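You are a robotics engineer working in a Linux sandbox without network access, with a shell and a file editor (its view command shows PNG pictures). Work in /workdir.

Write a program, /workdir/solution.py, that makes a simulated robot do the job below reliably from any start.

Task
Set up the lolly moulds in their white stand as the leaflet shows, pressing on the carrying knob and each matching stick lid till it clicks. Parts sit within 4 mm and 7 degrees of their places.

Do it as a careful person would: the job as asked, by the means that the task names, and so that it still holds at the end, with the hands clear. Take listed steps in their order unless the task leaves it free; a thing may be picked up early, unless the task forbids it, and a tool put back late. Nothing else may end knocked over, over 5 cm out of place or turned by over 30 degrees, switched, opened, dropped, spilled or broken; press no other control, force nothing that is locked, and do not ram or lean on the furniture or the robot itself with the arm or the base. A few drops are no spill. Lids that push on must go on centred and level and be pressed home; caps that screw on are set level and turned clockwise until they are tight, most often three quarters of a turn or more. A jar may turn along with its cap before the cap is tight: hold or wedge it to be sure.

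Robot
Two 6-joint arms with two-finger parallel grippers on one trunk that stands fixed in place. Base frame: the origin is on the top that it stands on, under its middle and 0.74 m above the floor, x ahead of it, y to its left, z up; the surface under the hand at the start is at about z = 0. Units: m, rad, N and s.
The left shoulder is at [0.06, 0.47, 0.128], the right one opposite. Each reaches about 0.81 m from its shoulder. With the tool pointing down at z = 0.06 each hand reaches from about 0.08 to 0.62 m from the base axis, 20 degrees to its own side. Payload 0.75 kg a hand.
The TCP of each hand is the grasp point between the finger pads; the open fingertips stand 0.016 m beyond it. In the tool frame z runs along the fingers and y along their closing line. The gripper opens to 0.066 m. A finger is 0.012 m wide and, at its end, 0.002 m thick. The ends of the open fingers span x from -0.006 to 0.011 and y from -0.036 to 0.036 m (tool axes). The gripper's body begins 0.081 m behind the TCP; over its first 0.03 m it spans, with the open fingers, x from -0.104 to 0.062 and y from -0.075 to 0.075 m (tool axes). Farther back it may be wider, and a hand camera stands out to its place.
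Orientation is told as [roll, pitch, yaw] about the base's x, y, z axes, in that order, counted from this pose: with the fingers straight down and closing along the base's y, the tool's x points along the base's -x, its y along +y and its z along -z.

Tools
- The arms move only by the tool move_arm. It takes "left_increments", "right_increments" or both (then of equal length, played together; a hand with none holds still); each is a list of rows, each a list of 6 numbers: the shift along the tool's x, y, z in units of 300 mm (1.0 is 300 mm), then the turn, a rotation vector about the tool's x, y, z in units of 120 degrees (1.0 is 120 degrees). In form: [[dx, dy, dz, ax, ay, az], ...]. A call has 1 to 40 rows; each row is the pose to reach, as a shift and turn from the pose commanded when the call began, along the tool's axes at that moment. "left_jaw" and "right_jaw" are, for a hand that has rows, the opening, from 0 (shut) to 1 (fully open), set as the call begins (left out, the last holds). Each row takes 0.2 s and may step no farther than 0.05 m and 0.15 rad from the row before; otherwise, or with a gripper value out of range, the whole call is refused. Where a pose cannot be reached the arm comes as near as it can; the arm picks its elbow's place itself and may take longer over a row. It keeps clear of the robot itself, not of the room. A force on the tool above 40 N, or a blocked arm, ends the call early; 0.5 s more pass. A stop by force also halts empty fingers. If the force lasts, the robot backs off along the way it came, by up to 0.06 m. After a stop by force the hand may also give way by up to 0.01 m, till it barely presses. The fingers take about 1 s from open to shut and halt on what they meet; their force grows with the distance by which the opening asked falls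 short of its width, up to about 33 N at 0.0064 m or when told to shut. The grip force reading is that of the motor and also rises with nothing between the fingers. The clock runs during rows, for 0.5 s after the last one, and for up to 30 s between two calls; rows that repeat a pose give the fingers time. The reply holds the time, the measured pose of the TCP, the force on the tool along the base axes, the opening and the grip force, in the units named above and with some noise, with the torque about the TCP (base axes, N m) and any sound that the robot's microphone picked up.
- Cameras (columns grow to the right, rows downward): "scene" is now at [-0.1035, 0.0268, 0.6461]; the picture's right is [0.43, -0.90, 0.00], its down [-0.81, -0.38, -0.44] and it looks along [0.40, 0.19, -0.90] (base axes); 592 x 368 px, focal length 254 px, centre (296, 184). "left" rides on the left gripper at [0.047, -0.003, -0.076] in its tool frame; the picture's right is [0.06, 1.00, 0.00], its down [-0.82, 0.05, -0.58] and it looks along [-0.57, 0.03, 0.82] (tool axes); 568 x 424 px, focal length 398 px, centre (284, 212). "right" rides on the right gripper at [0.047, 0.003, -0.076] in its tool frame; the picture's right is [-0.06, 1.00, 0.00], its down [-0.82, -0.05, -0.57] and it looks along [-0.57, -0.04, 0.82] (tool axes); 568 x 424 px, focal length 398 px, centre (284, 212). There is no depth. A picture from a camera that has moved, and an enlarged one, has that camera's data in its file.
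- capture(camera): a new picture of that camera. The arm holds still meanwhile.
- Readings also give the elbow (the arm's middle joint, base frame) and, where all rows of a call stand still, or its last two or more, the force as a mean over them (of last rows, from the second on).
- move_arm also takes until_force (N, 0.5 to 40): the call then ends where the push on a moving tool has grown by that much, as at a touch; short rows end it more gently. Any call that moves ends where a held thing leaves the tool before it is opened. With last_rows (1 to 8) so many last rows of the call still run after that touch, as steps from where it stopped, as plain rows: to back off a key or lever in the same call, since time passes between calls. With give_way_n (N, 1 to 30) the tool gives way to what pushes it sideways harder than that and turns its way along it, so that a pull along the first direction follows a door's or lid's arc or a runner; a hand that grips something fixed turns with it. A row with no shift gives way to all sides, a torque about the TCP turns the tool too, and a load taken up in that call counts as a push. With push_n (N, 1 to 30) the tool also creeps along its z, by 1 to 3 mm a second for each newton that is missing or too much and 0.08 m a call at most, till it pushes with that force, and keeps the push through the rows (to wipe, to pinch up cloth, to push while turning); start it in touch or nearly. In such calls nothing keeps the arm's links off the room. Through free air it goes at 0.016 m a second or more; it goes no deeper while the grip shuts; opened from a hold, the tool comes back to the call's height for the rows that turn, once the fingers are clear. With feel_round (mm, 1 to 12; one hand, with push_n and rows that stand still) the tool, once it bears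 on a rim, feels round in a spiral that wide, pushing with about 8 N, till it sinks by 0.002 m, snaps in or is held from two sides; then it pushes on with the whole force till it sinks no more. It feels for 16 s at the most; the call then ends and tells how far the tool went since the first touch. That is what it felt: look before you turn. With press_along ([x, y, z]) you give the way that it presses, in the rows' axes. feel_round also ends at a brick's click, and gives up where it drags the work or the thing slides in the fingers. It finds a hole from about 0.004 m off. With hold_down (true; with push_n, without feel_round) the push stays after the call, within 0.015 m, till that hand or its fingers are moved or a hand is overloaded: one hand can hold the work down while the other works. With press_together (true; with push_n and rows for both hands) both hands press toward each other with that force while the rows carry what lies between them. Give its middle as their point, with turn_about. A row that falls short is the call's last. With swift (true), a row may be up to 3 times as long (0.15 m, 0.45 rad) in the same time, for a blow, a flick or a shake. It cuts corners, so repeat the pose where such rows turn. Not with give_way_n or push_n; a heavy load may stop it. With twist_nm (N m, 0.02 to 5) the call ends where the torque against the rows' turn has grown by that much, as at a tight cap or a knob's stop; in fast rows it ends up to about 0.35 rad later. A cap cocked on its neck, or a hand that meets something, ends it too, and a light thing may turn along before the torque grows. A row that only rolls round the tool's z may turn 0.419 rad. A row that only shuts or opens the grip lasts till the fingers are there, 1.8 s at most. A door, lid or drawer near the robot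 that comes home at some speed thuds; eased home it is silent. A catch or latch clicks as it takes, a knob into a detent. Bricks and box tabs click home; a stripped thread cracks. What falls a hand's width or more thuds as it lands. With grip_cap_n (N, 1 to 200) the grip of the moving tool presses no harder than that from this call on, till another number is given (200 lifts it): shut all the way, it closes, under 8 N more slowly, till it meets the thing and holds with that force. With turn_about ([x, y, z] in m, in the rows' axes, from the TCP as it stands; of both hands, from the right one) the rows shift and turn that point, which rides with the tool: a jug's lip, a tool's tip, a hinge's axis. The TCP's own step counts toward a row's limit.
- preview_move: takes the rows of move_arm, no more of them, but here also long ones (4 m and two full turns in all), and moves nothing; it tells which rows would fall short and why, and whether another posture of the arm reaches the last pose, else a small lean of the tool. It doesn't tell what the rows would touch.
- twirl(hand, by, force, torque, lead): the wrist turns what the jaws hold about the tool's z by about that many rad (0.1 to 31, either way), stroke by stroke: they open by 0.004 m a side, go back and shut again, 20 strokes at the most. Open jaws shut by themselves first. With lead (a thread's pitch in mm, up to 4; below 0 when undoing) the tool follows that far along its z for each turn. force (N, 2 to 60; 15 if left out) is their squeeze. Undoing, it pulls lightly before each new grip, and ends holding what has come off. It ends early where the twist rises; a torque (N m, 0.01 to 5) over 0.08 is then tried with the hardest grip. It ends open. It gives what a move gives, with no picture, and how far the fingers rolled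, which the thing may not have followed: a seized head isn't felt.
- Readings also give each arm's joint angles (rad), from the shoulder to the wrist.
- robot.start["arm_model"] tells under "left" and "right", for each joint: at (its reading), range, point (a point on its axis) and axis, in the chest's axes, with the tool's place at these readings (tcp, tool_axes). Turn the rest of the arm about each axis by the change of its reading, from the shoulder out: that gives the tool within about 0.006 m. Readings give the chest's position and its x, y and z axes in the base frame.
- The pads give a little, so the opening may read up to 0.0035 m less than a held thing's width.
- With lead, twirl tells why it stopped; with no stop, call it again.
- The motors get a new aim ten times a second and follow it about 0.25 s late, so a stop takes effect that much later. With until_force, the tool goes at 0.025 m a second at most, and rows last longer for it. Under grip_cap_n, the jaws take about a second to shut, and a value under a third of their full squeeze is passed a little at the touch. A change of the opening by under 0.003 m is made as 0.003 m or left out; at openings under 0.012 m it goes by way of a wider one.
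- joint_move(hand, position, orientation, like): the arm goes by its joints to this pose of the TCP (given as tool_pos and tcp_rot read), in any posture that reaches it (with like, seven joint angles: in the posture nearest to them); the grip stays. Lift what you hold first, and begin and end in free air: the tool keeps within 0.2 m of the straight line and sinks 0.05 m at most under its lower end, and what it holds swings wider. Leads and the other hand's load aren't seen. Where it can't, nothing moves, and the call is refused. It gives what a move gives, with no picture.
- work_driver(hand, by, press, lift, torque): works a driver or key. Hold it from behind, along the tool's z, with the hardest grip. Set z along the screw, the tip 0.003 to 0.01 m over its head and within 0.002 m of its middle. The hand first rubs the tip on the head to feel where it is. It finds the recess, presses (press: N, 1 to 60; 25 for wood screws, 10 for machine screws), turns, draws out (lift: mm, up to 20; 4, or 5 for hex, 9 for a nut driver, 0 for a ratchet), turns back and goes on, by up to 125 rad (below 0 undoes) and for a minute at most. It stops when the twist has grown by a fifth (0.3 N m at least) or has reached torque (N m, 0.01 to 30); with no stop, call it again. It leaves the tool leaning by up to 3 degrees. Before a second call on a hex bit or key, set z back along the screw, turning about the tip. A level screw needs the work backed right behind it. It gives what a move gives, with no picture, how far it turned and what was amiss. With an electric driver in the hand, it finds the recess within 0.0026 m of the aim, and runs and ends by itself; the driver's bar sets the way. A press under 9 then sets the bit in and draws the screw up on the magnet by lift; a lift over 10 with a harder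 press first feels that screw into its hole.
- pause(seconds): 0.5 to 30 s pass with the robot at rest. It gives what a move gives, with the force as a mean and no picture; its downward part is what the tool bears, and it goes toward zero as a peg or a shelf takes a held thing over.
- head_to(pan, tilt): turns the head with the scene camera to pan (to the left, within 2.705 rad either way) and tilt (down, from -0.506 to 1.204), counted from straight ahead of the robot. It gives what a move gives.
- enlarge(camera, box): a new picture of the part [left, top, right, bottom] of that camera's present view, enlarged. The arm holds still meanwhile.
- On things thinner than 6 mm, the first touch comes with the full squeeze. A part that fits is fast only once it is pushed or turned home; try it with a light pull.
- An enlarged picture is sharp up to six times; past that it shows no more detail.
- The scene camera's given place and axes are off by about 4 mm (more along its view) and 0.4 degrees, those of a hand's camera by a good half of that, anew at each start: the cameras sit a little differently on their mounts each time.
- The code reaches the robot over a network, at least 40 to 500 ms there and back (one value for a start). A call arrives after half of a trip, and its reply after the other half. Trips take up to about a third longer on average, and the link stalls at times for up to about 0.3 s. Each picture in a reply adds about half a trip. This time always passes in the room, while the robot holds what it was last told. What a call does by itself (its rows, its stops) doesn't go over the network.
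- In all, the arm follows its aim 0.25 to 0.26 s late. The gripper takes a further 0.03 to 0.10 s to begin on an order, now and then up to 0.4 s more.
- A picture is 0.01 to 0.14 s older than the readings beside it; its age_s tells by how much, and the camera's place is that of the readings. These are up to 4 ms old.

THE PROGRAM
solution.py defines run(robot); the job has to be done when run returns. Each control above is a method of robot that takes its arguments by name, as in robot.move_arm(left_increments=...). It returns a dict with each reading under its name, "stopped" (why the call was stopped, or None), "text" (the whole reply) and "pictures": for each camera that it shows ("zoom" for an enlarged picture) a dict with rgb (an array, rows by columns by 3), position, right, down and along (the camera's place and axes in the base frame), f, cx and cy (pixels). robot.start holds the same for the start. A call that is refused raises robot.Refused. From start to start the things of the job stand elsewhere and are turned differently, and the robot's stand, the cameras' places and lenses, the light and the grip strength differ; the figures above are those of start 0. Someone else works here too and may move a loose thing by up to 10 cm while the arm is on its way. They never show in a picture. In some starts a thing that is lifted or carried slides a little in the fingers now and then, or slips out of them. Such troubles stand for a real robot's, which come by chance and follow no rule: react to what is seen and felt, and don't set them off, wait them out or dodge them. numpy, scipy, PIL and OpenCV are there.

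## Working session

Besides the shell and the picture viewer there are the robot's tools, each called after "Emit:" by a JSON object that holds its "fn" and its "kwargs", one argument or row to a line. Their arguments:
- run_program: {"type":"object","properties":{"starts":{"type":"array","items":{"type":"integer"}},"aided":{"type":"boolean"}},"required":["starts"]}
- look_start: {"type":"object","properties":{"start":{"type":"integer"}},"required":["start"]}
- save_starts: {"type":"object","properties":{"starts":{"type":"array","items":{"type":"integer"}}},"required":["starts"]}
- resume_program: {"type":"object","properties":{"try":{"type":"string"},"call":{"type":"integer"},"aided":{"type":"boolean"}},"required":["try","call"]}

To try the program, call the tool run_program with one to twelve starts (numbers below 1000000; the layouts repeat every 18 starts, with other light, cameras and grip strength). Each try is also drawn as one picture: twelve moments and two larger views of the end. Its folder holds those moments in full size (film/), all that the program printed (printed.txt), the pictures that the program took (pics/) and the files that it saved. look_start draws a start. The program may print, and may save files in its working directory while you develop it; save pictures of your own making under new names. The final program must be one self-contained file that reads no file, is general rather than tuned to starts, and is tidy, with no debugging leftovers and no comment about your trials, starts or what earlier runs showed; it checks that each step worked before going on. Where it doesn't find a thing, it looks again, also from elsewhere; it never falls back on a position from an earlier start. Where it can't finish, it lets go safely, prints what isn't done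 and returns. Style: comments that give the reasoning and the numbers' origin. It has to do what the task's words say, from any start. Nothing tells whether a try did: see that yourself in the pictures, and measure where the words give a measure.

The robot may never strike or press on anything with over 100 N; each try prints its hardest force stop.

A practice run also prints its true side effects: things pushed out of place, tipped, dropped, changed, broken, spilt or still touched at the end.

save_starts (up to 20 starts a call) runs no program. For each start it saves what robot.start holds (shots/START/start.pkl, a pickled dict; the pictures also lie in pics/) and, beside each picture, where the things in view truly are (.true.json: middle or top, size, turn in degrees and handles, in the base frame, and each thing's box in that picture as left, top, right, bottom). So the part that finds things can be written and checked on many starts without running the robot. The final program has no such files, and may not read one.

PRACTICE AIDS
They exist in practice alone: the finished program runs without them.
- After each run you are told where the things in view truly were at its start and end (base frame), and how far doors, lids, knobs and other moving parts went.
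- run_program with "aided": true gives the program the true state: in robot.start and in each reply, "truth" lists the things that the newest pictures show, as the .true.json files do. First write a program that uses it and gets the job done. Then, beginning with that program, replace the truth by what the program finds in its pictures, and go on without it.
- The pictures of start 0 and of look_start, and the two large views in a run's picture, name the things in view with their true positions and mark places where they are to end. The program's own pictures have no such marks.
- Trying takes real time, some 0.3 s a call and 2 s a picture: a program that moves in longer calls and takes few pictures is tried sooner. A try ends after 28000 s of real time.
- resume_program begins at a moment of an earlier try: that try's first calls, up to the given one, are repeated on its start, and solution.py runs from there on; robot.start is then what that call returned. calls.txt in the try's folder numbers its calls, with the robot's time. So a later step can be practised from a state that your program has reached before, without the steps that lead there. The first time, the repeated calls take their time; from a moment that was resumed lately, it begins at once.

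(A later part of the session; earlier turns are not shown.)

```bash
cd /workdir; cat src/p5_world.py
```

```text
# --------------------------------------------------------------------------------------
# Searching a picture for a part by its silhouette
# --------------------------------------------------------------------------------------

PITCH = 2 * MM  # the size of a pixel, at the part, in which silhouettes are compared


def covered(view, things, corner=(0, 0), size=None, scale=1.0):
    size = view.size if size is None else size
    mask = np.zeros((int(size[1]), int(size[0])), np.uint8)
    for thing in things:
        mask |= view.silhouette(thing.shape, thing.pose(), corner, size, scale)
    return mask


def grown(mask, pixels):
    return cv2.dilate(mask, np.ones((2 * pixels + 1,) * 2, np.uint8))


def surroundings(mask):
    """The band from 2 to 12 mm outside a silhouette."""
    return grown(mask, 6) - grown(mask, 1)


Support = collections.namedtuple("Support", "shown own mat around")


class Patch:
    """The picture round a point, at PITCH, as a map of where a colour speaks for a part (+1)
    and where the bare mat speaks against it (-1). What is covered or unseen says nothing."""

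    def __init__(self, view, colour, point, radius, covers):
        self.view, self.point = view, point
        self.scale = view.depth(point) / view.f / PITCH
        self.half = int(radius / PITCH)
        self.uv = view.project(point)
        self.corner = self.uv - self.half / self.scale
        self.size = (2 * self.half, 2 * self.half)
        grid = self.corner + (np.dstack(np.meshgrid(*[np.arange(2 * self.half)] * 2)) + 0.5) / self.scale
        own, mat = (sample(view.colour(name), grid) for name in (colour, "mat"))
        alike, unlike = (covered(view, [thing for thing in covers if (thing.colour == colour) == same],
                                 self.corner, self.size, self.scale) > 0 for same in (True, False))
        self.open = ((grid > 0) & (grid < view.size)).all(2) & ~alike & ~(unlike & (own < 0.5))
        self.own, self.mat = own * self.open, mat * self.open
        self.vote = 1.3 * self.own - 0.7 * self.mat - 0.3 * self.open.astype(np.float32)

    def support(self, shape, T):
        """The parts of the silhouette that show at all, that have the colour, and that are mat,
        and the part of its surroundings that has the colour too."""
        mask = self.view.silhouette(shape, T, self.corner, self.size, self.scale)
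        return Support(*(layer[where].sum() / max(where.sum(), 1) for layer, where in (
            (self.open, mask > 0), (self.own, mask > 0), (self.mat, mask > 0), (self.own, surroundings(mask) > 0))))

    def slide(self, shape, T):
        """The best place, on its level, for the shape turned as in T: score and pose."""
        mask = self.view.silhouette(shape, T, self.corner, self.size, self.scale)
        if not mask.any():
            return 0.0, T
        rim = surroundings(mask)
        x, y, w, h = cv2.boundingRect(rim | mask)
        inner, rim = (layer[y:y + h, x:x + w] / np.float32(max(layer.sum(), 1)) for layer in (mask, rim))
        # Where the colour runs on past the outline, the silhouette is only part of something.
        score = cv2.matchTemplate(self.vote, inner, cv2.TM_CCORR) - cv2.matchTemplate(self.own, rim, cv2.TM_CCORR)
        _, best, _, at = cv2.minMaxLoc(score)
        moved = self.view.on_level(self.uv + (np.array(at) - (x, y)) / self.scale, self.point[2])
        return best, shift(*(moved - self.point)) @ T


def candidates(view, shape, rests, colour, covers):
    """Rest poses whose silhouettes suit the picture, as (score, pose), best first. Silhouettes
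    change with the line of sight, so they are drawn anew for each cell that shows the colour."""
    cell = 0.06
    free = view.colour(colour) * (1 - grown(covered(view, [t for t in covers if t.colour == colour]), 2))
    rows, columns = np.nonzero(cv2.erode(free, np.ones((2, 2), np.uint8)) > 0.5)
    points = view.on_level(np.c_[columns, rows] + 0.5, 0.03)
    points = points[on_table(points)]
    cells, which = np.unique(np.round(points[:, :2] / cell), axis=0, return_inverse=True)
    found = []
    for k in range(len(cells)):
        inside = points[which.ravel() == k]
        if len(inside) * (view.depth(inside[0]) / view.f) ** 2 < (14 * MM) ** 2:
            continue
        patch = Patch(view, colour, inside.mean(0), shape.radius + 0.045, covers)
        if patch.mat.mean() < 0.1 or patch.own.sum() < 0.2 * (shape.radius / PITCH) ** 2:
            continue  # a wall or a leaflet, or too little of the colour
        trials = []
        for rest in rests:
            patch.point = view.on_level(patch.uv, carry(rest, shape.middle)[2])
            trials.append(patch.slide(shape, shift(*patch.point[:2], 0) @ rest))
        trials.sort(key=lambda trial: -trial[0])
        found += [(score, T) for score, T in trials[:8] if score > 0.25]
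    distinct = []
    for score, T in sorted(found, key=lambda trial: -trial[0]):
        if all(d > 0.012 or a > 25 * DEG for d, a in (apart(T, other) for _, other in distinct)):
            distinct.append((score, T))
    return distinct


# --------------------------------------------------------------------------------------
# The world: one Kalman filter over the joints' offsets, the cameras' mounts and the parts
# --------------------------------------------------------------------------------------

UNKNOWNS = 6 * 24  # two arms, three cameras, four fingers, the holder and fourteen parts


def lever(arm):
    """Takes a shift and turn at one point to those at a point that lies 'arm' from it."""
    return np.block([[np.eye(3), np.cross(arm, np.eye(3))], [np.zeros((3, 3)), np.eye(3)]])


def variance(place, angle, axes=np.eye(3)):
    """The covariance for these standard deviations (m, rad) along the given axes."""
    both = np.kron(np.eye(2), axes)
    return both @ np.diag(np.r_[np.broadcast_to(place, 3), np.broadcast_to(angle, 3)] ** 2) @ both.T


class Body:
    """Anything whose pose T, in the axes of its carrier, the filter estimates."""

    def __init__(self, world, T=LEVEL, carrier=None):
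        self.rows = slice(6 * len(world.bodies), 6 * len(world.bodies) + 6)
        self.T, self.carrier = T, carrier
        world.bodies.append(self)

    def pose(self):
        return self.T if self.carrier is None else self.carrier.pose() @ self.T

    def slope(self, point):
        """How each unknown shifts and turns the body, taken at a point that rides on it."""
        J, axes = np.zeros((6, UNKNOWNS)), np.eye(3)
        if self.carrier is not None:
            J, axes = self.carrier.slope(point), self.carrier.pose()[:3, :3]
        J[:, self.rows] = lever(point - self.pose()[:3, 3]) @ np.kron(np.eye(2), axes)
        return J

    def correct(self, step):
        self.T = nudged(self.T, step)


class Tool(Body):
    """The true tool: the joints stand where they read, plus offsets that stay all but constant."""

    def __init__(self, world, side):
        super().__init__(world)
        self.side, self.read, self.offset = side, np.zeros(6), np.zeros(6)

    def pose(self):
        return chain(self.side, self.read + self.offset)[0]

    def slope(self, point):
        J = np.zeros((6, UNKNOWNS))
        J[:, self.rows] = lever(point - self.pose()[:3, 3]) @ jacobian(self.side, self.read + self.offset)
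        return J

    def correct(self, step):
        self.offset = self.offset + step


class Thing(Body):
    """A part of the set, or a finger. T is None while its place isn't known."""

    def __init__(self, world, kind, colour, T=None, carrier=None):
        super().__init__(world, T, carrier)
        self.kind, self.shape, self.colour = kind, kind.shape, colour

    def __str__(self):
        return f"{self.colour} {self.kind.name}"

    def middle(self):
        return carry(self.pose(), self.shape.middle)

    def correct(self, step):
        if self.T is not None:
            super().correct(step)

    def play(self):
        """How far it may have been shifted unnoticed, in its carrier's axes."""
        if self.kind.name == "finger":
            return np.zeros((6, 6))
        if self.carrier is not None:
            return variance(3 * MM, 6 * DEG)
        rise, tilt = self.kind.slack
        return variance((5 * MM, 5 * MM, rise), (tilt, tilt, 6 * DEG))


class Limb:
    """A hand or forearm, as something that hides things from the other cameras."""

    colour = "black"

    def __init__(self, shape, T):
        self.shape, self.T = shape, T

    def pose(self):
        return self.T

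    def middle(self):
        return carry(self.T, self.shape.middle)


def on_table(points):
    """The part of the top that the arms reach."""
    return (points[..., 0] > -0.06) & (points[..., 0] < 0.72) & (np.abs(points[..., 1]) < 0.68)


class World:
    def __init__(self, start):
        self.bodies, self.P = [], np.zeros((UNKNOWNS, UNKNOWNS))
        self.relief = Relief()
        self.tools, self.cameras, self.fingers, self.mounts = {}, {"scene": Body(self)}, {}, {}
        for side in SHOULDER:
            tool = self.tools[side] = Tool(self, side)
            self.mounts[side] = inv(read_pose(start, side)) @ camera_pose(start["pictures"][side])
            self.cameras[side] = Body(self, self.mounts[side], tool)
            self.fingers[side] = {s: Thing(self, Kind("finger", FINGERS[s]), "black", LEVEL, tool)
                                  for s in (1, -1)}
        self.stand, self.knob = Thing(self, stand_kind, "white"), Thing(self, knob_kind, "white")
        self.holder = Thing(self, holder_kind, "wood")
        self.things = [self.stand, self.holder, self.knob] + [
            Thing(self, kind, colour) for kind in (mould_kind, lid_kind)
            for colour in ("teal", "yellow", "pink") for _ in range(2)]

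    def doubt_all(self):
        """The errors that the robot's data give for its joints and cameras."""
        self.P[:] = 0
        for name, camera in self.cameras.items():
            size = 1.0 if name == "scene" else 0.6
            self.loosen(camera, size ** 2 * variance((4 * MM, 4 * MM, 6 * MM), 0.4 * DEG, camera.T[:3, :3]))
        for tool in self.tools.values():
            self.loosen(tool, np.diag(np.array([1, 1.5, 1.5, 2.5, 2.5, 3]) * DEG) ** 2)
        for thing in self.known():
            self.loosen(thing, thing.play() + variance((0.05, 0.05, 0), 0))

    def loosen(self, body, covariance):
        self.P[body.rows, body.rows] += covariance

    def drift(self, side):
        """The offsets differ by about 0.05 degrees from posture to posture."""
        self.loosen(self.tools[side], np.eye(6) * (0.05 * DEG) ** 2)

    def put(self, thing, T, carrier=None, covariance=None):
        """Starts a thing's estimate afresh at T (base frame; None if it is lost)."""
        thing.T, thing.carrier = T if carrier is None else inv(carrier.pose()) @ T, carrier
        self.P[thing.rows] = self.P[:, thing.rows] = 0
        self.loosen(thing, thing.play() if covariance is None else covariance)

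    def known(self):
        return [thing for thing in self.things if thing.T is not None]

    def enter(self, view):
        """Puts the arm of a hand's camera where it stood for this view, and the view where it truly was."""
        if view.name in self.tools:
            self.tools[view.name].read = view.read
            self.set_gap(view.name, view.gap)
        view.T = self.cameras[view.name].pose()

    def set_gap(self, side, gap):
        for s, finger in self.fingers[side].items():
            finger.T = shift(0, s * gap / 2, 0)

    def covers(self, view, thing=None, point=None):
        """What may hide the thing at the point (or anything) in this view."""
        others = self.known()
        for side, tool in self.tools.items():
            if side == view.name:
                others += self.fingers[side].values()
            elif view.live:
                q = tool.read + tool.offset
                T, points, _ = chain(side, q)
                others += [Limb(hand_shape(round(2 * self.fingers[side][1].T[1, 3], 3)), T),
                           Limb(FOREARM_SHAPE, pose(about_z(q[0]) @ about_y(q[1] + q[2]), points[2]))]
        if thing is None:
            return others
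        way, reach = unit(point - view.eye), thing.shape.radius + 0.01
        return [other for other in others if other is not thing
                and np.linalg.norm(np.cross(other.middle() - view.eye, way)) < other.shape.radius + reach]

    def support(self, view, thing, T):
        """As Patch.support, for the thing at T."""
        middle = carry(T, thing.shape.middle)
        if view.depth(middle) < 0.03:
            return Support(0, 0, 0, 0)
        covers = [other for other in self.covers(view, thing, middle)
                  if other.colour != thing.colour or view.depth(other.middle()) < view.depth(middle) + 0.02]
        return Patch(view, thing.colour, middle, 1.4 * thing.shape.radius, covers).support(thing.shape, T)

    def sight(self, view, thing):
        """Measures a known thing in a view and corrects everything by it. Gives the fit, or
        None if too little of the thing was found there."""
        T, middle = thing.pose(), thing.middle()
        if not view.shows(middle, -60):
            return None
        H = thing.slope(T[:3, 3]) - self.cameras[view.name].slope(T[:3, 3])
        # Even a perfect fit errs by a third of a pixel, and by what the shape leaves out. In
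        # the thing's apparent size, that is an error of depth.
        sideways, ray = 0.15 * MM + 0.3 * view.depth(middle) / view.f, middle - view.eye
        floor = variance(sideways, sideways / thing.shape.radius)
        floor[:3, :3] += np.outer(ray, ray) * (2 * sideways / thing.shape.radius) ** 2
        tight = H @ self.P @ H.T + floor
        loose = tight + H[:, thing.rows] @ thing.play() @ H[:, thing.rows].T
        covers = self.covers(view, thing, middle)
        start, across = T, view.T[:3, :2]
        doubt = np.sqrt(np.trace(across.T @ tight[:3, :3] @ across))
        if doubt > 5 * MM and thing.carrier is None and view.name in self.tools:
            patch = Patch(view, thing.colour, middle, thing.shape.radius + 0.015 + 2.5 * doubt, covers)
            start = patch.slide(thing.shape, T)[1]
        found = fit(view, thing.shape, start, thing.colour, np.linalg.inv(loose), covers, about=T)
        shown, own, mat, _ = self.support(view, thing, found.T)
        if found.seen < 0.04 or found.share < 0.45 or mat > 0.2 * shown or own < 0.4 * shown:
            return None

        # The fit was free to follow a thing that had shifted. If it agrees with the filter
        # (chi-square with six degrees of freedom), the thing is taken to have stayed.
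        evidence = (np.linalg.inv(loose) + found.info) @ between(T, found.T)
        after = {stayed: np.linalg.inv(np.linalg.inv(S) + found.info)
                 for stayed, S in ((True, tight), (False, loose))}
        stayed = bool(evidence @ (after[False] - after[True]) @ evidence < 30)
        if not stayed:
            # It may also have strayed to a neighbour's edges, so a shift has to explain clearly more.
            held = fit(view, thing.shape, T, thing.colour, np.linalg.inv(tight), covers)
            if held.share > found.share - 0.12:
                found, stayed = held, True
                evidence = (np.linalg.inv(tight) + found.info) @ between(T, found.T)
                after[True] = np.linalg.inv(np.linalg.inv(tight) + found.info)
            else:
                self.loosen(thing, thing.play())
        before = tight if stayed else loose
        gain = self.P @ H.T @ np.linalg.inv(before)
        step = gain @ after[stayed] @ evidence
        self.P -= gain @ (before - after[stayed]) @ gain.T
        for body in self.bodies:
            body.correct(step[body.rows])
        view.T = self.cameras[view.name].pose()
        found.stayed = stayed
        return found

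    def observe(self, view, things):
        """Sights the things, those first that show best, and gives the fits by thing."""
        self.enter(view)
        order = sorted(things, key=lambda thing: np.linalg.norm(
            view.project(thing.middle()) - view.size * (0.5, 0.3)) / thing.shape.radius)
        fits = {thing: self.sight(view, thing) for thing in order}
        return {thing: found for thing, found in fits.items() if found}

    def refutes(self, view, thing):
        """Does the view show the bare mat where the thing should be?"""
        shown, own, mat, _ = self.support(view, thing, thing.pose())
        return mat > 0.12 and mat > 0.35 * shown and mat > own

    def search(self, view, others=(), rare=False):
        """Looks in a view for the things whose places aren't known. The other views must
        not refute a find; that rules out the pictures of parts on the leaflet."""
        self.enter(view)
        for (kind, colour), alike in itertools.groupby(self.things, lambda t: (t.kind, t.colour)):
            lost = [thing for thing in alike if thing.T is None]
            if not lost:
                continue
            finds, covers = [], self.covers(view)
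            prior = np.linalg.inv(lost[0].play())
            rests = kind.rests + (kind.rare_rests if rare else [])
            for _, T in candidates(view, kind.shape, rests, colour, covers)[:10]:
                found = fit(view, kind.shape, T, colour, prior, covers)
                shown, own, mat, around = self.support(view, lost[0], found.T)
                if (found.share > 0.55 and shown > 0.45 and own > 0.6 * shown and mat < 0.12 * shown
                        and around < (0.18 if kind is knob_kind else 0.4)):
                    finds.append(found)
            for found in sorted(finds, key=lambda f: -f.share * f.seen):
                if lost and self.plausible(lost[0], found.T, view, others):
                    self.put(lost.pop(0), found.T)

    def plausible(self, thing, T, view, others):
        inner = carry(T, np.array([corners.mean(0) for corners in thing.shape.corners]))
        if any(other.shape.distance(carry(inv(other.pose()), inner)).min() < 1 * MM
               for other in self.known() if other is not self.holder):
            return False
        against = False
        for other in others:
            self.enter(other)
            shown, own, mat, _ = self.support(other, thing, T)
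            against |= mat > 0.15 and mat > 0.4 * shown
        self.enter(view)
        return not against

    def calibrate(self, views):
        """The filter is linearised where it stands, at first some degrees off, so the survey
        is gone through twice."""
        for _ in range(2):
            self.doubt_all()
            for view in views:
                if view.name in self.tools:
                    self.drift(view.name)
                    self.observe(view, self.fingers[view.name].values())
                self.observe(view, self.known())
```

```bash
cd /workdir; cat src/p6_space.py
```

```text
# --------------------------------------------------------------------------------------
# Free space: the known things by their shapes, all else by a relief carved from pictures
# --------------------------------------------------------------------------------------

def find_leaflets(view, covers):
    """The poses of the folded leaflets. A leaflet is where paper hides the mat, so its outline
    is tried all over the back of the top, in a small copy of the picture, and then fitted."""
    scale = 0.25
    grid = (np.dstack(np.meshgrid(*[np.arange(n) for n in (view.size * scale).astype(int)])) + 0.5) / scale
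    floor = view.on_level(grid, 0.0)
    counts = (floor[..., 0] < 0.68) & (floor[..., 1] < 0.65) & (covered(view, covers, scale=scale, size=grid.shape[1::-1]) == 0)
    vote = (sample(view.colour("white"), grid) - 2 * sample(view.colour("mat"), grid)) * counts
    corners = np.vstack(LEAFLET.corners)

    def outline(x, y, yaw):
        uv = view.project(corners @ about_z(yaw).T + (x, y, 0)) * scale - 0.5
        hull = cv2.convexHull((uv * 16).astype(np.int32))
        return cv2.fillConvexPoly(np.zeros(vote.shape, np.uint8), hull, 1, shift=4)

    def score(place):
        return cv2.sumElems(cv2.bitwise_and(vote, vote, mask=outline(*place)))[0]

    found = []
    for _ in range(2):
        best = max(itertools.product(np.arange(0.45, 0.76, 0.03), np.arange(-0.9, 0.6, 0.04),
                                     np.arange(-40, 41, 20) * DEG), key=score)
        for step in (0.03, 0.02, 0.01, 0.01, 0.005, 0.003):
            best = max(best + box(*[(-step, 0, step)] * 3) * (1, 1, 5), key=score)
        if score(best) * (view.depth(np.r_[best[:2], 0]) / view.f / scale) ** 2 < 0.1 ** 2:
            break
        vote *= 1 - grown(outline(*best), 2)
        T = shift(*best[:2], 0) @ turn(Z, best[2])
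        prior = np.linalg.inv(variance((5 * MM, 5 * MM, 0.1 * MM), (0.1 * DEG, 0.1 * DEG, 2 * DEG)))
        found.append(fit(view, LEAFLET, T, "white", prior, covers).T)
    return found


def find_walls(view):
    """How far the mat runs ahead and to the left: walls stand along those two edges."""
    rows, columns = np.nonzero(cv2.erode(view.colour("mat"), np.ones((3, 3), np.uint8)) > 0.5)
    x, y, _ = view.on_level(np.c_[columns, rows] + 0.5, 0.0).T
    edges = []
    for along in (x[y > 0.25], y[x > 0.2]):
        counts, limits = np.histogram(along, np.arange(0.4, 0.9, 0.005))
        edges.append(limits[1:][counts > 0.2 * counts.max()].max())
    return edges


class Relief:
    """Heights of all that the filter doesn't follow: leaflets, the other set, the arms' feet. A
    spot counts as built over up to the lowest point above it through which the mat was seen."""

    CELL, CORNER, CELLS = 4 * MM, np.array([-0.44, -0.76]), (296, 380)
    TALLEST = 0.27  # the leaflets are the tallest things on the top
    RADII = np.array([0, 4, 8, 12, 20, 28, 40, 52]) * MM

    def __init__(self):
        self.carved = np.full(self.CELLS, self.TALLEST, np.float32)
        self.leaflets, self.walls, self.heights = [], None, None

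    def cell_of(self, points):
        return ((points[..., :2] - self.CORNER) / self.CELL).astype(int).clip(0, np.array(self.CELLS) - 1)

    def carve(self, view, things):
        open_ = (view.colour("mat") > 0.5).astype(np.uint8)
        for thing in things:
            own = (view.colour(thing.colour) > 0.5).astype(np.uint8)
            open_ |= grown(covered(view, [thing]), 4) & grown(own, 6)
        open_ = 1 - grown(1 - open_, 2)  # stray pixels must not bore holes
        camera = np.array([[view.f, 0, view.centre[0] - 0.5], [0, view.f, view.centre[1] - 0.5], [0, 0, 1]])
        for z in np.arange(0, min(self.TALLEST, view.eye[2] - 0.03), 0.006):
            origin = np.r_[self.CORNER + self.CELL / 2, z] - view.eye
            warp = camera @ view.T[:3, :3].T @ np.c_[self.CELL * Y, self.CELL * X, origin]
            seen = cv2.warpPerspective(open_, warp, self.CELLS[::-1], flags=cv2.WARP_INVERSE_MAP)
            self.carved[(seen > 0) & (self.carved > z)] = z
        for thing in things:
            footprint = np.zeros(self.CELLS, np.uint8)
            for corners in thing.shape.corners if thing.carrier is None else ():
                cells = self.cell_of(carry(thing.pose(), corners))[:, ::-1].astype(np.int32)
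                cv2.fillConvexPoly(footprint, cv2.convexHull(cells), 1)
            self.carved[grown(footprint, 1) > 0] = 0
        self.heights = None

    def build(self):
        """The heights, widened by each of the RADII."""
        height = cv2.morphologyEx(self.carved, cv2.MORPH_OPEN, np.ones((3, 3), np.uint8))
        x, y = (self.CORNER[k] + (np.indices(self.CELLS)[k] + 0.5) * self.CELL for k in (0, 1))
        for T in self.leaflets:  # the mat shows under them, so carving can't tell their height
            u, v, _ = carry(inv(T), np.dstack([x, y, 0 * x])).transpose(2, 0, 1)
            under = (np.abs(u) < LEAFLET.half[0] + 0.015) & (np.abs(v) < LEAFLET.half[1] + 4 * MM)
            height[under] = np.interp(u + 3 * MM, *(LEAFLET_SECTION.T * MM))[under]
        for shoulder in SHOULDER.values():  # an arm hides the mat round its own foot
            away = np.hypot(x - shoulder[0], y - shoulder[1])
            height = np.where(away < 0.06, 0.16, np.where(away < 0.2, np.minimum(height, 0.025), height))
        height[np.hypot(x + 0.05, y) < 0.03] = 2  # the head's pole
        height[(x > self.walls[0]) | (y > self.walls[1]) | (y < -0.74)] = 2
        height[height <= 0] = -1
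        discs = [cv2.getStructuringElement(cv2.MORPH_ELLIPSE, (2 * round(r / self.CELL) + 1,) * 2)
                 for r in self.RADII]
        self.heights = np.dstack([cv2.dilate(height, disc) + r / 2 for disc, r in zip(discs, self.RADII)])

    def clearance(self, points):
        if self.heights is None:
            self.build()
        i, j = self.cell_of(points).T
        clear = (points[:, 2:] > self.heights[i, j]).all(0).sum()
        return self.RADII[clear - 1] + self.CELL / 2 if clear else -self.CELL


ROOMY = 20 * MM        # more clearance than this is of no further worth
LINK_RADIUS, CORNER_RADIUS = 35 * MM, 48 * MM


def clearance(world, points, ignore=(), radius=0.0):
    """How far balls round the points keep from everything that isn't ignored."""
    least = min(world.relief.clearance(points), ROOMY + radius)
    low, high = points.min(0) - least, points.max(0) + least
    for thing in world.known():
        if thing not in ignore:
            T = thing.pose()
            middle = carry(T, thing.shape.middle)
            if np.linalg.norm(middle - middle.clip(low, high)) < thing.shape.radius:
                least = thing.shape.clearance(T, points, least)
    return least - radius


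def arm_clearance(world, side, q, gap, ignore=()):
    tool, (shoulder, _, elbow, wrist, _, _), _ = chain(side, q)
    points = carry(tool, hand_points(round(gap, 3)))
    # The upper arm is shaped like an L, and its corner is what comes near the wall.
    corner = shoulder + about_z(q[0]) @ about_y(q[1]) @ (UPPER_ARM * Z)
    # Fingertips have to go close to the top, whose height is well known: that gap counts threefold.
    return min(clearance(world, points, ignore), 3 * points[:, 2].min(),
               clearance(world, np.linspace(elbow, wrist, 10), ignore, LINK_RADIUS),
               world.relief.walls[1] - corner[1] - CORNER_RADIUS)


def reach(side, T):
    """The angles for a tool pose, if they leave room for the joints' offsets and for corrections."""
    q = solve_arm(side, T)
    if q is None or q[2] < 0.55 or q[4] < 0.2 or (q < LOWEST + 0.12).any() or (q > HIGHEST - 0.12).any():
        return None
    return q


def straight(side, A, B, step=0.02):
    """The angles along a straight way from tool pose A (left out) to B, or None."""
    move = between(A, B)
    count = int(max(np.linalg.norm(move[:3]) / step, np.linalg.norm(move[3:]) / (4 * step))) + 1
    way = [reach(side, nudged(A, move * k / count)) for k in range(count + 1)]
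    if any(q is None for q in way) or np.abs(np.diff(way, axis=0)).max() > 1.0:
        return None
    return way[1:]


def drawn_in(q):
    """The arm held high and close, clear of all on the top, facing the way that it does in q."""
    return np.array([q[0], -0.15, 1.25, 0, np.pi - 1.1, q[5]])


def raised(side, q):
    T = chain(side, q)[0]
    inward = unit((SHOULDER[side] - T[:3, 3]) * (1, 1, 0))
    ways = (reach(side, shift(*(0.07 * Z + back * inward)) @ T) for back in (0, 0.03, 0.06))
    return next((way for way in ways if way is not None and np.abs(way - q).max() < 1), q)


def route(world, side, start, goal, gap):
    """Joint waypoints from start to goal: the shortest of a few ways that keeps the arm and
    what it holds clear, or else the one that keeps clearest."""
    held = [thing for thing in world.known() if thing.carrier is world.tools[side]]
    load = np.vstack([carry(thing.T, thing.kind.skin) for thing in held] + [np.zeros((1, 3))])
    other = world.tools[OTHER[side]].pose()

    def free(q):
        T = chain(side, q)[0]
        return min(arm_clearance(world, side, q, gap, held), clearance(world, carry(T, load), held),
                   hand_shape(FULL_GAP).clearance(other, carry(T, np.vstack([load, hand_points(FULL_GAP)])), ROOMY))

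    def leg(a, b):
        count = int(max(apart(chain(side, a)[0], chain(side, b)[0])[0] / 0.025, np.abs(b - a).max() / 0.12)) + 1
        return min(free(a + (b - a) * k / count) for k in range(1, count + 1))

    wanted = min(ROOMY, free(start), free(goal)) - 1 * MM
    up_a, up_b, in_a, in_b = raised(side, start), raised(side, goal), drawn_in(start), drawn_in(goal)
    best = None
    for vias in ([], [up_b], [up_a], [up_a, up_b], [in_b, up_b], [up_a, in_a], [in_a, in_b],
                 [up_a, in_a, in_b, up_b]):
        way = [start] + vias + [goal]
        room = min(leg(a, b) for a, b in zip(way, way[1:]))
        if best is None or room > best[0]:
            best = room, way[1:]
        if room >= wanted:
            break
    return best[1]


def vantages(world, side, point, distance, yaw=None, margin=ROOMY):
    """Angles from which the hand's camera sees the point above its fingers, the best first:
    nearly from above, and turned by about this yaw."""
    outward = np.arctan2(*(point - SHOULDER[side])[1::-1])
    camera, found = world.cameras[side].T, []
    ray = camera[:3, :3] @ unit(np.array([0, -0.2, 1]))
    for turned, tilt in itertools.product(np.arange(-150, 151, 30) * DEG, np.array([-20, 0, 20, 40]) * DEG):
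        R = about_z(outward) @ about_y(-tilt) @ about_z(turned) @ TOOL_DOWN
        q = reach(side, pose(R, point - R @ (camera[:3, 3] + distance * ray)))
        slant = angle_between(R @ ray, -Z)
        if q is not None and slant < 55 * DEG:
            found.append((slant + (0.1 * abs(turned) if yaw is None else abs(turned - yaw)), q))
    for _, q in sorted(found, key=lambda pair: pair[0]):
        if arm_clearance(world, side, q, FULL_GAP) >= margin:
            yield q
```

```bash
cd /workdir; cat src/p7_plan.py; cat dev/hooks.py
```

```text
# --------------------------------------------------------------------------------------
# Planning: which hand takes a part where, whether it changes hands, and how it goes in
# --------------------------------------------------------------------------------------

LEAST_ROOM = 2 * MM
LOOK_BACK, HAND_BACK = 0.09, 0.07  # how far back along the fingers a pick and a handover begin


class Grip:
    """G: the tool's pose in the part's axes. width: of the part between the pads. final: the
    fingers hold the part's upper end, so that it can go in. plain: square to the part."""

    def __init__(self, G, width, cost, final, plain=False):
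        self.G, self.width, self.cost, self.final, self.plain = G, width, cost, final, plain

    def gap(self, spare=24 * MM):
        return round(min(self.width + spare, FULL_GAP), 3)


def grips_at(point, closing, width, depth, slants, cost=0.0, final=False):
    """Grips on a point of a part (mm), with the fingertips reaching depth past it. A slant is the
    angle about the closing line from the approach that comes down the part's own axis."""
    found = []
    for slant, flip in itertools.product(slants, (1, -1)):
        z = turn(closing, slant * DEG)[:3, :3] @ -Z
        R = np.c_[np.cross(flip * closing, z), flip * closing, z]
        # The middle of the pads lies 2 mm off the tool's axis, towards the camera.
        G = pose(R, np.array(point) * MM - R @ (2 * MM, 0, FINGERTIP - depth * MM))
        skew = abs((slant + 45) % 90 - 45)
        found.append(Grip(G, width * MM, cost + skew / 45, final and abs(slant) <= 45, skew == 0))
    return found


ALONG = range(-45, 46, 15)
ACROSS = [sign * 90 + slant for sign in (1, -1) for slant in ALONG]
GRIPS = {
    lid_kind: grips_at((0, 0, 19), X, 11.4, 12, ALONG, final=True)                 # the handle's faces
    + grips_at((0, 0, 24), Y, 19.5, 12, ALONG, 0.6, final=True)                    # its edges
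    + grips_at((0, 0, 26), Y, 20, 6, ACROSS, 0.6)
    + grips_at((0, 0, -27), Y, 10.6, 10, ACROSS) + grips_at((0, 0, -42), Y, 10.6, 10, ACROSS, 0.5)
    + grips_at((0, 0, 1.7), Y, 54, 9, (-105, -90, -75, 75, 90, 105), 1.5),         # the plate's ends
    mould_kind: sum((grips_at((0, y, 77), X, 24, 12, ALONG, abs(y) / 30, final=True) for y in (0, -9, 9)), [])
    + grips_at((0, 0, 77), Y, 48, 12, ALONG, 0.4, final=True)
    + grips_at((0, 0, 25), X, 21.5, 12, ACROSS, 0.5) + grips_at((0, 0, 25), Y, 46, 6, ACROSS, 0.5)
    + grips_at((0, 0, 60), X, 23, 12, ACROSS, 0.8) + grips_at((0, 0, 60), Y, 47, 6, ACROSS, 0.8),
    knob_kind: grips_at((0, 0, 92), Y, 28, 10, ALONG, final=True)                  # the head
    + grips_at((0, 0, 38), Y, 18.5, 9, ACROSS) + grips_at((0, 0, 24), Y, 19.5, 9, ACROSS, 0.4)
    + grips_at((0, 0, 68), Y, 16.7, 9, ACROSS, 0.8),
}


def spins(part):
    """The turns about its own axis that leave a part looking the same."""
    return [turn(Z, angle) for angle in np.arange(0, 2 * np.pi, np.pi / (6 if part.kind is knob_kind else 1))]


def strain(q):
    """The cost of a posture: a stretched arm sags and sticks most, and limits leave no room."""
    return 3 * max(0, 0.95 - q[2]) + 2 * max(0, abs(q[5]) - 2.6) + 0.2 * abs(q[3])


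def tightness(room):
    return 5 * max(0, 1 - room / (12 * MM)) ** 2


def back(T, distance):
    return T @ shift(0, 0, -distance)


class Step:
    """One step of a plan: the hand 'side' picks, takes over or puts in, with this grip."""

    def __init__(self, action, side, grip, cost, **details):
        self.action, self.side, self.grip, self.cost = action, side, grip, cost
        self.__dict__.update(details)


def way_out(world, part, side, T, gap):
    """Tool poses that lead the part from the grasp T to free air, or None. A standing part
    rises straight; one that lies under something is first drawn out sideways."""
    held = carry(inv(T) @ part.pose(), part.kind.skin)
    if part.pose()[2, 2] > 0.8:
        ways = [[shift(0, 0, 0.075 if part.kind is lid_kind else 0.03) @ T]]
    else:
        ways = [[]] + [[nudged(T, np.r_[far * np.cos(a), far * np.sin(a), rise, 0, 0, yaw * DEG])]
                       for far, yaw in ((0.012, 0), (0.025, 0), (0.012, 30), (0.012, -30), (0.04, 0), (0.025, 30),
                                        (0.025, -30), (0.06, 0), (0.02, 60), (0.02, -60))
                       for rise in (0.01, 0.025) for a in np.arange(8) * np.pi / 4]
    ignore = (part, world.holder) if part.pose()[2, 2] > 0.8 else (part,)
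    least = min(clearance(world, carry(T, held), ignore) - 1 * MM, 2 * MM)
    for way in ways:
        way = way + [back((way or [T])[-1], 0.05 if part.pose()[2, 2] > 0.8 else LOOK_BACK)]
        legs = [straight(side, A, B, 0.012) for A, B in zip([T] + way, way)]
        if all(legs):
            stops = sum(legs, [])
            if (all(clearance(world, carry(chain(side, q)[0], held), ignore) > least for q in stops)
                    and all(arm_clearance(world, side, q, gap, (part,)) > LEAST_ROOM / 2 for q in stops[::2])):
                return way
    return None


def pick_choices(part):
    """Picks that an arm can reach, unchecked. The hand may lean a little about the axis of a
    lying part, which then rolls to suit the pads."""
    P = part.pose()
    lies = P[2, 2] < 0.8
    turned = [LEVEL]
    if part.kind is knob_kind:
        turned = [turn(Z, np.arctan2(P[2, 1], P[2, 0]))] if lies else spins(part)
    for grip, spin, side in itertools.product(GRIPS[part.kind], turned, SHOULDER):
        for lean in (0, -12, 12, -24, 24, -36, 36) if lies and grip.width < 0.03 else (0,):
            T = P @ spin @ turn(Z, lean * DEG) @ grip.G
            slant = angle_between(T[:3, 2], -Z)
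            q = reach(side, T) if slant < 62 * DEG else None
            if q is not None:
                lean_cost = abs(lean) / (40 if part.kind is knob_kind else 15)
                yield Step("pick", side, grip, grip.cost + strain(q) + slant + lean_cost, G=inv(P) @ T)


def check_pick(world, part, step):
    """Adds the cost of the surroundings to a pick; False if they rule it out."""
    T = part.pose() @ step.G
    way, q = straight(step.side, T, back(T, LOOK_BACK), 0.023), reach(step.side, T)
    if way is None or arm_clearance(world, step.side, way[-1], FULL_GAP) < 3 * LEAST_ROOM:
        return False
    best = None
    for spare, cost in ((24 * MM, 0), (14 * MM, 0.7)):
        gap = step.grip.gap(spare)
        room = arm_clearance(world, step.side, q, gap, (part,))
        if room > LEAST_ROOM and part.shape.clearance(part.pose(), carry(T, hand_points(gap)), ROOMY) > LEAST_ROOM:
            room = min([room] + [arm_clearance(world, step.side, p, gap, (part,)) for p in way[:-1]])
            if room > LEAST_ROOM and (best is None or cost + tightness(room) < best[0]):
                best = cost + tightness(room), gap
            if room > 12 * MM:
                break
    if best is None:
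        return False
    step.gap, step.out = best[1], way_out(world, part, step.side, T, step.grip.width)
    if step.out is None:
        return False
    step.cost += best[0] + 0.5 * len(step.out)
    return True


# How far above its seat a part hovers with its lower end 15 to 25 mm over the opening.
HOVER = {knob_kind: 0.035, mould_kind: 0.064, lid_kind: 0.072}


def put_in(world, part, side, grip, seat):
    """The best way to put the part in with this grip, or None."""
    best = None
    for spin in spins(part) if grip.final else ():
        # Beside the knob there may be no room to follow a mould right down; it then slides the rest.
        for short in (0, 0.012, 0.024) if part.kind is mould_kind else (0,):
            T = shift(0, 0, short) @ seat @ spin @ grip.G
            q = reach(side, T)
            if q is None or (best and strain(q) + 100 * short >= best.cost - grip.cost):
                continue
            ways = [straight(side, T, shift(0, 0, HOVER[part.kind] - short) @ T), straight(side, T, back(T, 0.06))]
            if None in ways:
                continue
            room = min(arm_clearance(world, side, p, grip.gap(14 * MM), (part,)) for p in [q] + sum(ways, []))
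            cost = grip.cost + strain(ways[0][-1]) + 100 * short + tightness(room) + angle_between(T[:3, 2], -Z)
            if room > 1.5 * LEAST_ROOM and (best is None or cost < best.cost):
                best = Step("put", side, grip, cost, spin=spin, short=short)
    return best


def hands_clear(giver, taker):
    """Can the taker come in and the giver leave, the part being where both grips have it?"""
    for a, b in ((giver, taker), (taker, giver)):
        shape, points = hand_shape(a.gap()), hand_points(b.gap())
        if any(shape.clearance(a.G, carry(back(b.G, away), points), ROOMY) < 8 * MM for away in (0, 0.03, HAND_BACK)):
            return False
    return True


def meeting(world, part, side, giver, taker):
    """The best pose of the part for the hand 'side' to take it over, with its cost, or None.
    The two hands come down on it from their own sides, about equally steeply."""
    grips = {side: taker, OTHER[side]: giver}
    left, right = grips["left"].G[:3, 2], grips["right"].G[:3, 2]
    if not 55 * DEG < angle_between(left, right) < 150 * DEG or not hands_clear(giver, taker):
        return None
    down, across = unit(left + right), unit(right - left)
    level = pose(np.array([np.cross(across, -down), across, -down]))
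    middle = (giver.G[:3, 3] + taker.G[:3, 3]) / 2
    options = []
    for (x, z), pitch, yaw in itertools.product(((0.27, 0.19), (0.2, 0.19), (0.27, 0.25)), (0, -20, 20), (0, 20, -20)):
        P = shift(x, 0, z) @ turn(Z, yaw * DEG) @ turn(Y, pitch * DEG) @ level @ shift(*-middle)
        qs = {hand: reach(hand, P @ grips[hand].G) for hand in grips}
        if all(q is not None for q in qs.values()):
            options.append((sum(map(strain, qs.values())) + z + (abs(pitch) + abs(yaw)) / 100, P, qs))
    for cost, P, qs in sorted(options, key=lambda option: option[0]):
        ways = {hand: straight(hand, P @ grip.G, back(P @ grip.G, HAND_BACK)) for hand, grip in grips.items()}
        if (all(ways.values()) and clearance(world, carry(P, part.kind.skin), (part,)) >= ROOMY
                and all(arm_clearance(world, hand, q, FULL_GAP, (part,)) > 0.015
                        for hand in grips for q in (qs[hand], ways[hand][-1]))):
            return cost, P
    return None


HANDOVER_COST = 3.0


def endings_for(world, part, seat):
    return {(side, grip): put_in(world, part, side, grip, seat) for side in SHOULDER for grip in GRIPS[part.kind]}


def plan(world, part, seat, endings, held=None, shun=()):
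    """The cheapest steps from where the part lies, or from held = (side, grip), to its seat;
    None if there are none. It is an A* search in which the dear checks are made last."""
    if held:
        endings = {**endings, held: put_in(world, part, *held, seat)}
    cheapest = {side: min((step.cost for step in endings.values() if step and step.side == side), default=np.inf)
                for side in SHOULDER}
    queue, count, done = [], itertools.count(), set()

    def offer(spent, steps, checked):
        last = steps[-1]
        ending = endings[last.side, last.grip]
        to_come = 0 if last.action == "put" else min(
            ending.cost if ending else np.inf, HANDOVER_COST + cheapest[OTHER[last.side]],
            2 * HANDOVER_COST + cheapest[last.side])
        if to_come < np.inf:
            heapq.heappush(queue, (spent + last.cost + to_come, next(count), spent, steps, checked))

    for step in [Step("hold", *held, 0)] if held else pick_choices(part):
        step.cost += sum(2.0 for G in shun if step.action == "pick" and np.allclose(G, step.grip.G))
        offer(0, [step], step.action == "hold")
    while queue and next(count) < 40000:
        _, _, spent, steps, checked = heapq.heappop(queue)
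        last = steps[-1]
        if last.action == "put":
            return steps
        if (last.side, last.grip) in done:
            continue
        if not checked:
            if last.action == "pick":
                checked = check_pick(world, part, last)
            elif found := meeting(world, part, last.side, steps[-2].grip, last.turned):
                checked, last.cost, last.place = True, last.cost + found[0], found[1]
            if checked:
                offer(spent, steps, True)
            continue
        done.add((last.side, last.grip))
        spent += last.cost
        if endings[last.side, last.grip]:
            offer(spent, steps + [endings[last.side, last.grip]], True)
        side = OTHER[last.side]
        for grip in GRIPS[part.kind] if len(steps) < 4 else ():
            if ((endings[side, grip] or grip.plain) and (side, grip) not in done
                    and np.linalg.norm(grip.G[:3, 3] - last.grip.G[:3, 3]) > 0.02):
                for spin in spins(part)[::3 if part.kind is knob_kind else 1]:
                    turned = Grip(spin @ grip.G, grip.width, grip.cost, grip.final)
                    offer(spent, steps + [Step("take", side, grip, HANDOVER_COST + grip.cost, turned=turned)], False)
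    return None


COLOURS = ("teal", "yellow", "pink")


def seats(far_row):
    """The leaflet's steps, each a list of (kind, colour, pose in the stand's axes). Seen from
    above, the colours run one way in one row and back in the other."""
    rows = [[(colour, shift(50 * MM * column * row, 43 * MM * row, FLOOR_Z))
             for column, colour in zip((-1, 0, 1), COLOURS)] for row in (far_row, -far_row)]
    return ([[(knob_kind, "white", shift(0, 0, DECK_Z))]]
            + [[(mould_kind, colour, T) for colour, T in row] for row in rows]
            + [[(lid_kind, colour, T @ shift(0, 0, MOULD_H)) for colour, T in row] for row in rows])


# ======== development hooks (not part of the final program) ========
import pickle, time, traceback
np.set_printoptions(precision=1, suppress=True, linewidth=200)
_log = open('log.txt', 'w', buffering=1); _moves = []; _t0 = time.time(); _st = {'calls': 0}
def log(*a): print('[%d %.0fs]' % (_st['calls'], time.time() - _t0), *a, file=_log)
def desc(st):
    g = st.grip; G = g.G; p = carry(G, [0.002, 0, 0.006]) * 1000
    return f"{st.action[0:2]}{st.side[0].upper()}(z{p[2]:.0f} w{g.width*1000:.0f} a{angle_between(G[:3,2],-Z)/DEG:.0f} c{st.cost:.1f}" + (f" out{len(st.out)}" if st.action == 'pick' and len(st.out) > 1 else '') + (f" s{st.short*1000:.0f}" if st.action == 'put' and st.short else '') + ')'
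class _Robot:
    def __init__(s, r): s.r = r; s.start = r.start; s.Refused = r.Refused; s.truth = None
    def __getattr__(s, n):
        f = getattr(s.r, n)
        def g(**k):
            rep = f(**k); _st['calls'] += 1
            if rep.get('truth'): _st['truth'] = rep['truth']
            special = {a: b for a, b in k.items() if 'increments' not in a and a not in ('camera', 'box')}
            if n == 'move_arm':
                extra = [l for l in rep['text'].split('\n') if l.split(':')[0] not in rep and l.strip()]
                if rep['stopped'] or extra or 'push_n' in k:
                    side = 'left' if 'left_increments' in k else 'right'
                    log('   reply', rep['stopped'], 'F', np.array(rep[side + '_force']), {a: b for a, b in rep.items() if a not in s.start and 'mean' not in a and 'allow' not in a})
            return rep
        return g
def _wrap(cls, name, before=None, after=None):
    f = getattr(cls, name)
    def g(self, *a, **k):
        c = before(self, *a, **k) if before else None
        r = f(self, *a, **k)
        if after: after(self, r, c, *a, **k)
        return r
    setattr(cls, name, g)
def _after_follow(arm, r, q0, goals, pace=FAST, free=True, **k):
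    e = between(chain(arm.side, goals[-1])[0], arm.pose())
    cmd = solve_arm(arm.side, arm.aim)
    _moves.append(dict(side=arm.side, read=arm.tool.read.copy(), cmd=cmd, raw=solve_arm(arm.side, arm.raw), pace=pace, moved=arm.q - q0, asked=goals[-1] - q0, heading=arm.heading.copy(), free=free, gap=arm.gap, epoch=getattr(arm, 'epoch', 0), err=arm.q - goals[-1], force=r[arm.side + '_force']))
    if VERBOSE: log('     mv', arm.side[0], 'len %.0f' % (1000 * apart(chain(arm.side, q0)[0], chain(arm.side, goals[-1])[0])[0]), 'err', e[:3] * 1000, '%.1fdeg' % (np.linalg.norm(e[3:]) / DEG), 'F', np.array(r[arm.side + '_force']))
_wrap(Arm, 'follow', lambda arm, *a, **k: arm.q.copy(), _after_follow)
def _after_send(arm, r, aim0, poses, jaw=None, **k):
    arm.raw = getattr(arm, 'raw', aim0) @ inv(aim0) @ poses[-1]
    if 'push_n' in k: arm.epoch = getattr(arm, 'epoch', 0) + 1; arm.raw = arm.aim.copy()
    _sends.append(dict(side=arm.side, read=arm.tool.read.copy(), raw=solve_arm(arm.side, arm.raw), epoch=getattr(arm, 'epoch', 0), wrench=arm.wrench.copy()))
    if 'heard' in r: log('     HEARD', r['heard'])
    if _st.get('press'): log('     press F', arm.wrench[:3], 'tool', between(_st['press'][0], arm.pose())[:3] * 1000, between(_st['press'][0], arm.pose())[3:] / DEG)
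_sends = []
_wrap(Arm, 'send', lambda arm, *a, **k: arm.aim.copy(), _after_send)
_wrap(Arm, 'press', lambda arm, T, *a: _st.update(press=[T]), lambda *a: _st.update(press=None))
_wrap(Arm, 'jaws', None, lambda arm, r, c, gap, **k: log('     jaws', arm.side[0], gap, '-> %.1f' % (arm.gap * 1000), r[arm.side + '_grip_force']))
def _draw(v, world, fits):
    im = v.rgb.clip(0, 255).astype(np.uint8)
    for t in world.known():
        P, _, _, s = t.shape.outline(carry(inv(t.pose()), v.eye)); W = carry(t.pose(), P); ok = v.shows(W, 2)
        for u, w in v.project(W[ok]).astype(int): im[w, u - 1:u + 1] = (0, 255, 0) if t in fits else (255, 0, 0)
    cv2.imwrite('o%03d_%s.jpg' % (_st['calls'], v.name), im[:, :, ::-1])
def _after_look(job, fits, before, view, *a, **k):
    out = []
    for t, T in before.items():
        if t.T is None: out.append(f'{t} LOST'); continue
        d = between(T, t.T)
        if isinstance(t.carrier, Tool) or t is _st.get('part') or (t in fits and not fits[t].stayed):
            out.append(f"{t}: " + (f"{fits[t].share:.2f} {'' if fits[t].stayed else 'MOVED'} {d[:3]*1000}{d[3:]/DEG}" if t in fits else 'unseen'))
    log('   look', view.name, len(fits), 'S' if job.world.stand in fits else '', '; '.join(out)); _draw(view, job.world, fits)
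def _state(w): return dict(P=w.P.astype(np.float32), mounts=w.mounts, bodies=[(None if b.T is None else b.T.copy(), w.bodies.index(b.carrier) if b.carrier else None) for b in w.bodies], tools={s: (t.read.copy(), t.offset.copy()) for s, t in w.tools.items()})
def _before_look(job, view, *a, **k):
    if DUMP: pickle.dump(dict(world=_state(job.world), pic={**view.pic, 'rgb': cv2.imencode('.png', view.pic['rgb'])[1]}, tone=view.tone, name=view.name, read=getattr(view, 'read', None), gap=getattr(view, 'gap', None), part=job.world.things.index(_st['part']) if _st.get('part') else None), open('s%03d.pkl' % _st['calls'], 'wb'))
    return {t: t.T.copy() for t in job.world.known()}
_wrap(Job, 'look', _before_look, _after_look)
_wrap(Job, 'view_of', None, lambda job, v, c, name, pic: setattr(v, 'pic', pic))
def _step(job, part, step, *a): _st['part'] = part; log(str(part), desc(step))
for _n in ('pick', 'take_over', 'put'): _wrap(Job, _n, _step)
_wrap(Job, 'survey', None, lambda job, r, c: log('survey: missing', [str(t) for t in job.world.things if t.T is None], *[job.world.tools[s].offset / DEG for s in SHOULDER], 'walls', job.world.relief.walls))
_init = Setback.__init__
def _sb(self, *a): _init(self, *a); log('SETBACK', *a)
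Setback.__init__ = _sb
VERBOSE = DUMP = True
_run = run
def run(robot):
    try: _run(_Robot(robot))
    except Exception: traceback.print_exc(limit=-3); log(traceback.format_exc())
    finally: pickle.dump(_moves, open('moves.pkl', 'wb')); pickle.dump(_sends, open('sends.pkl', 'wb')); log('end')
```

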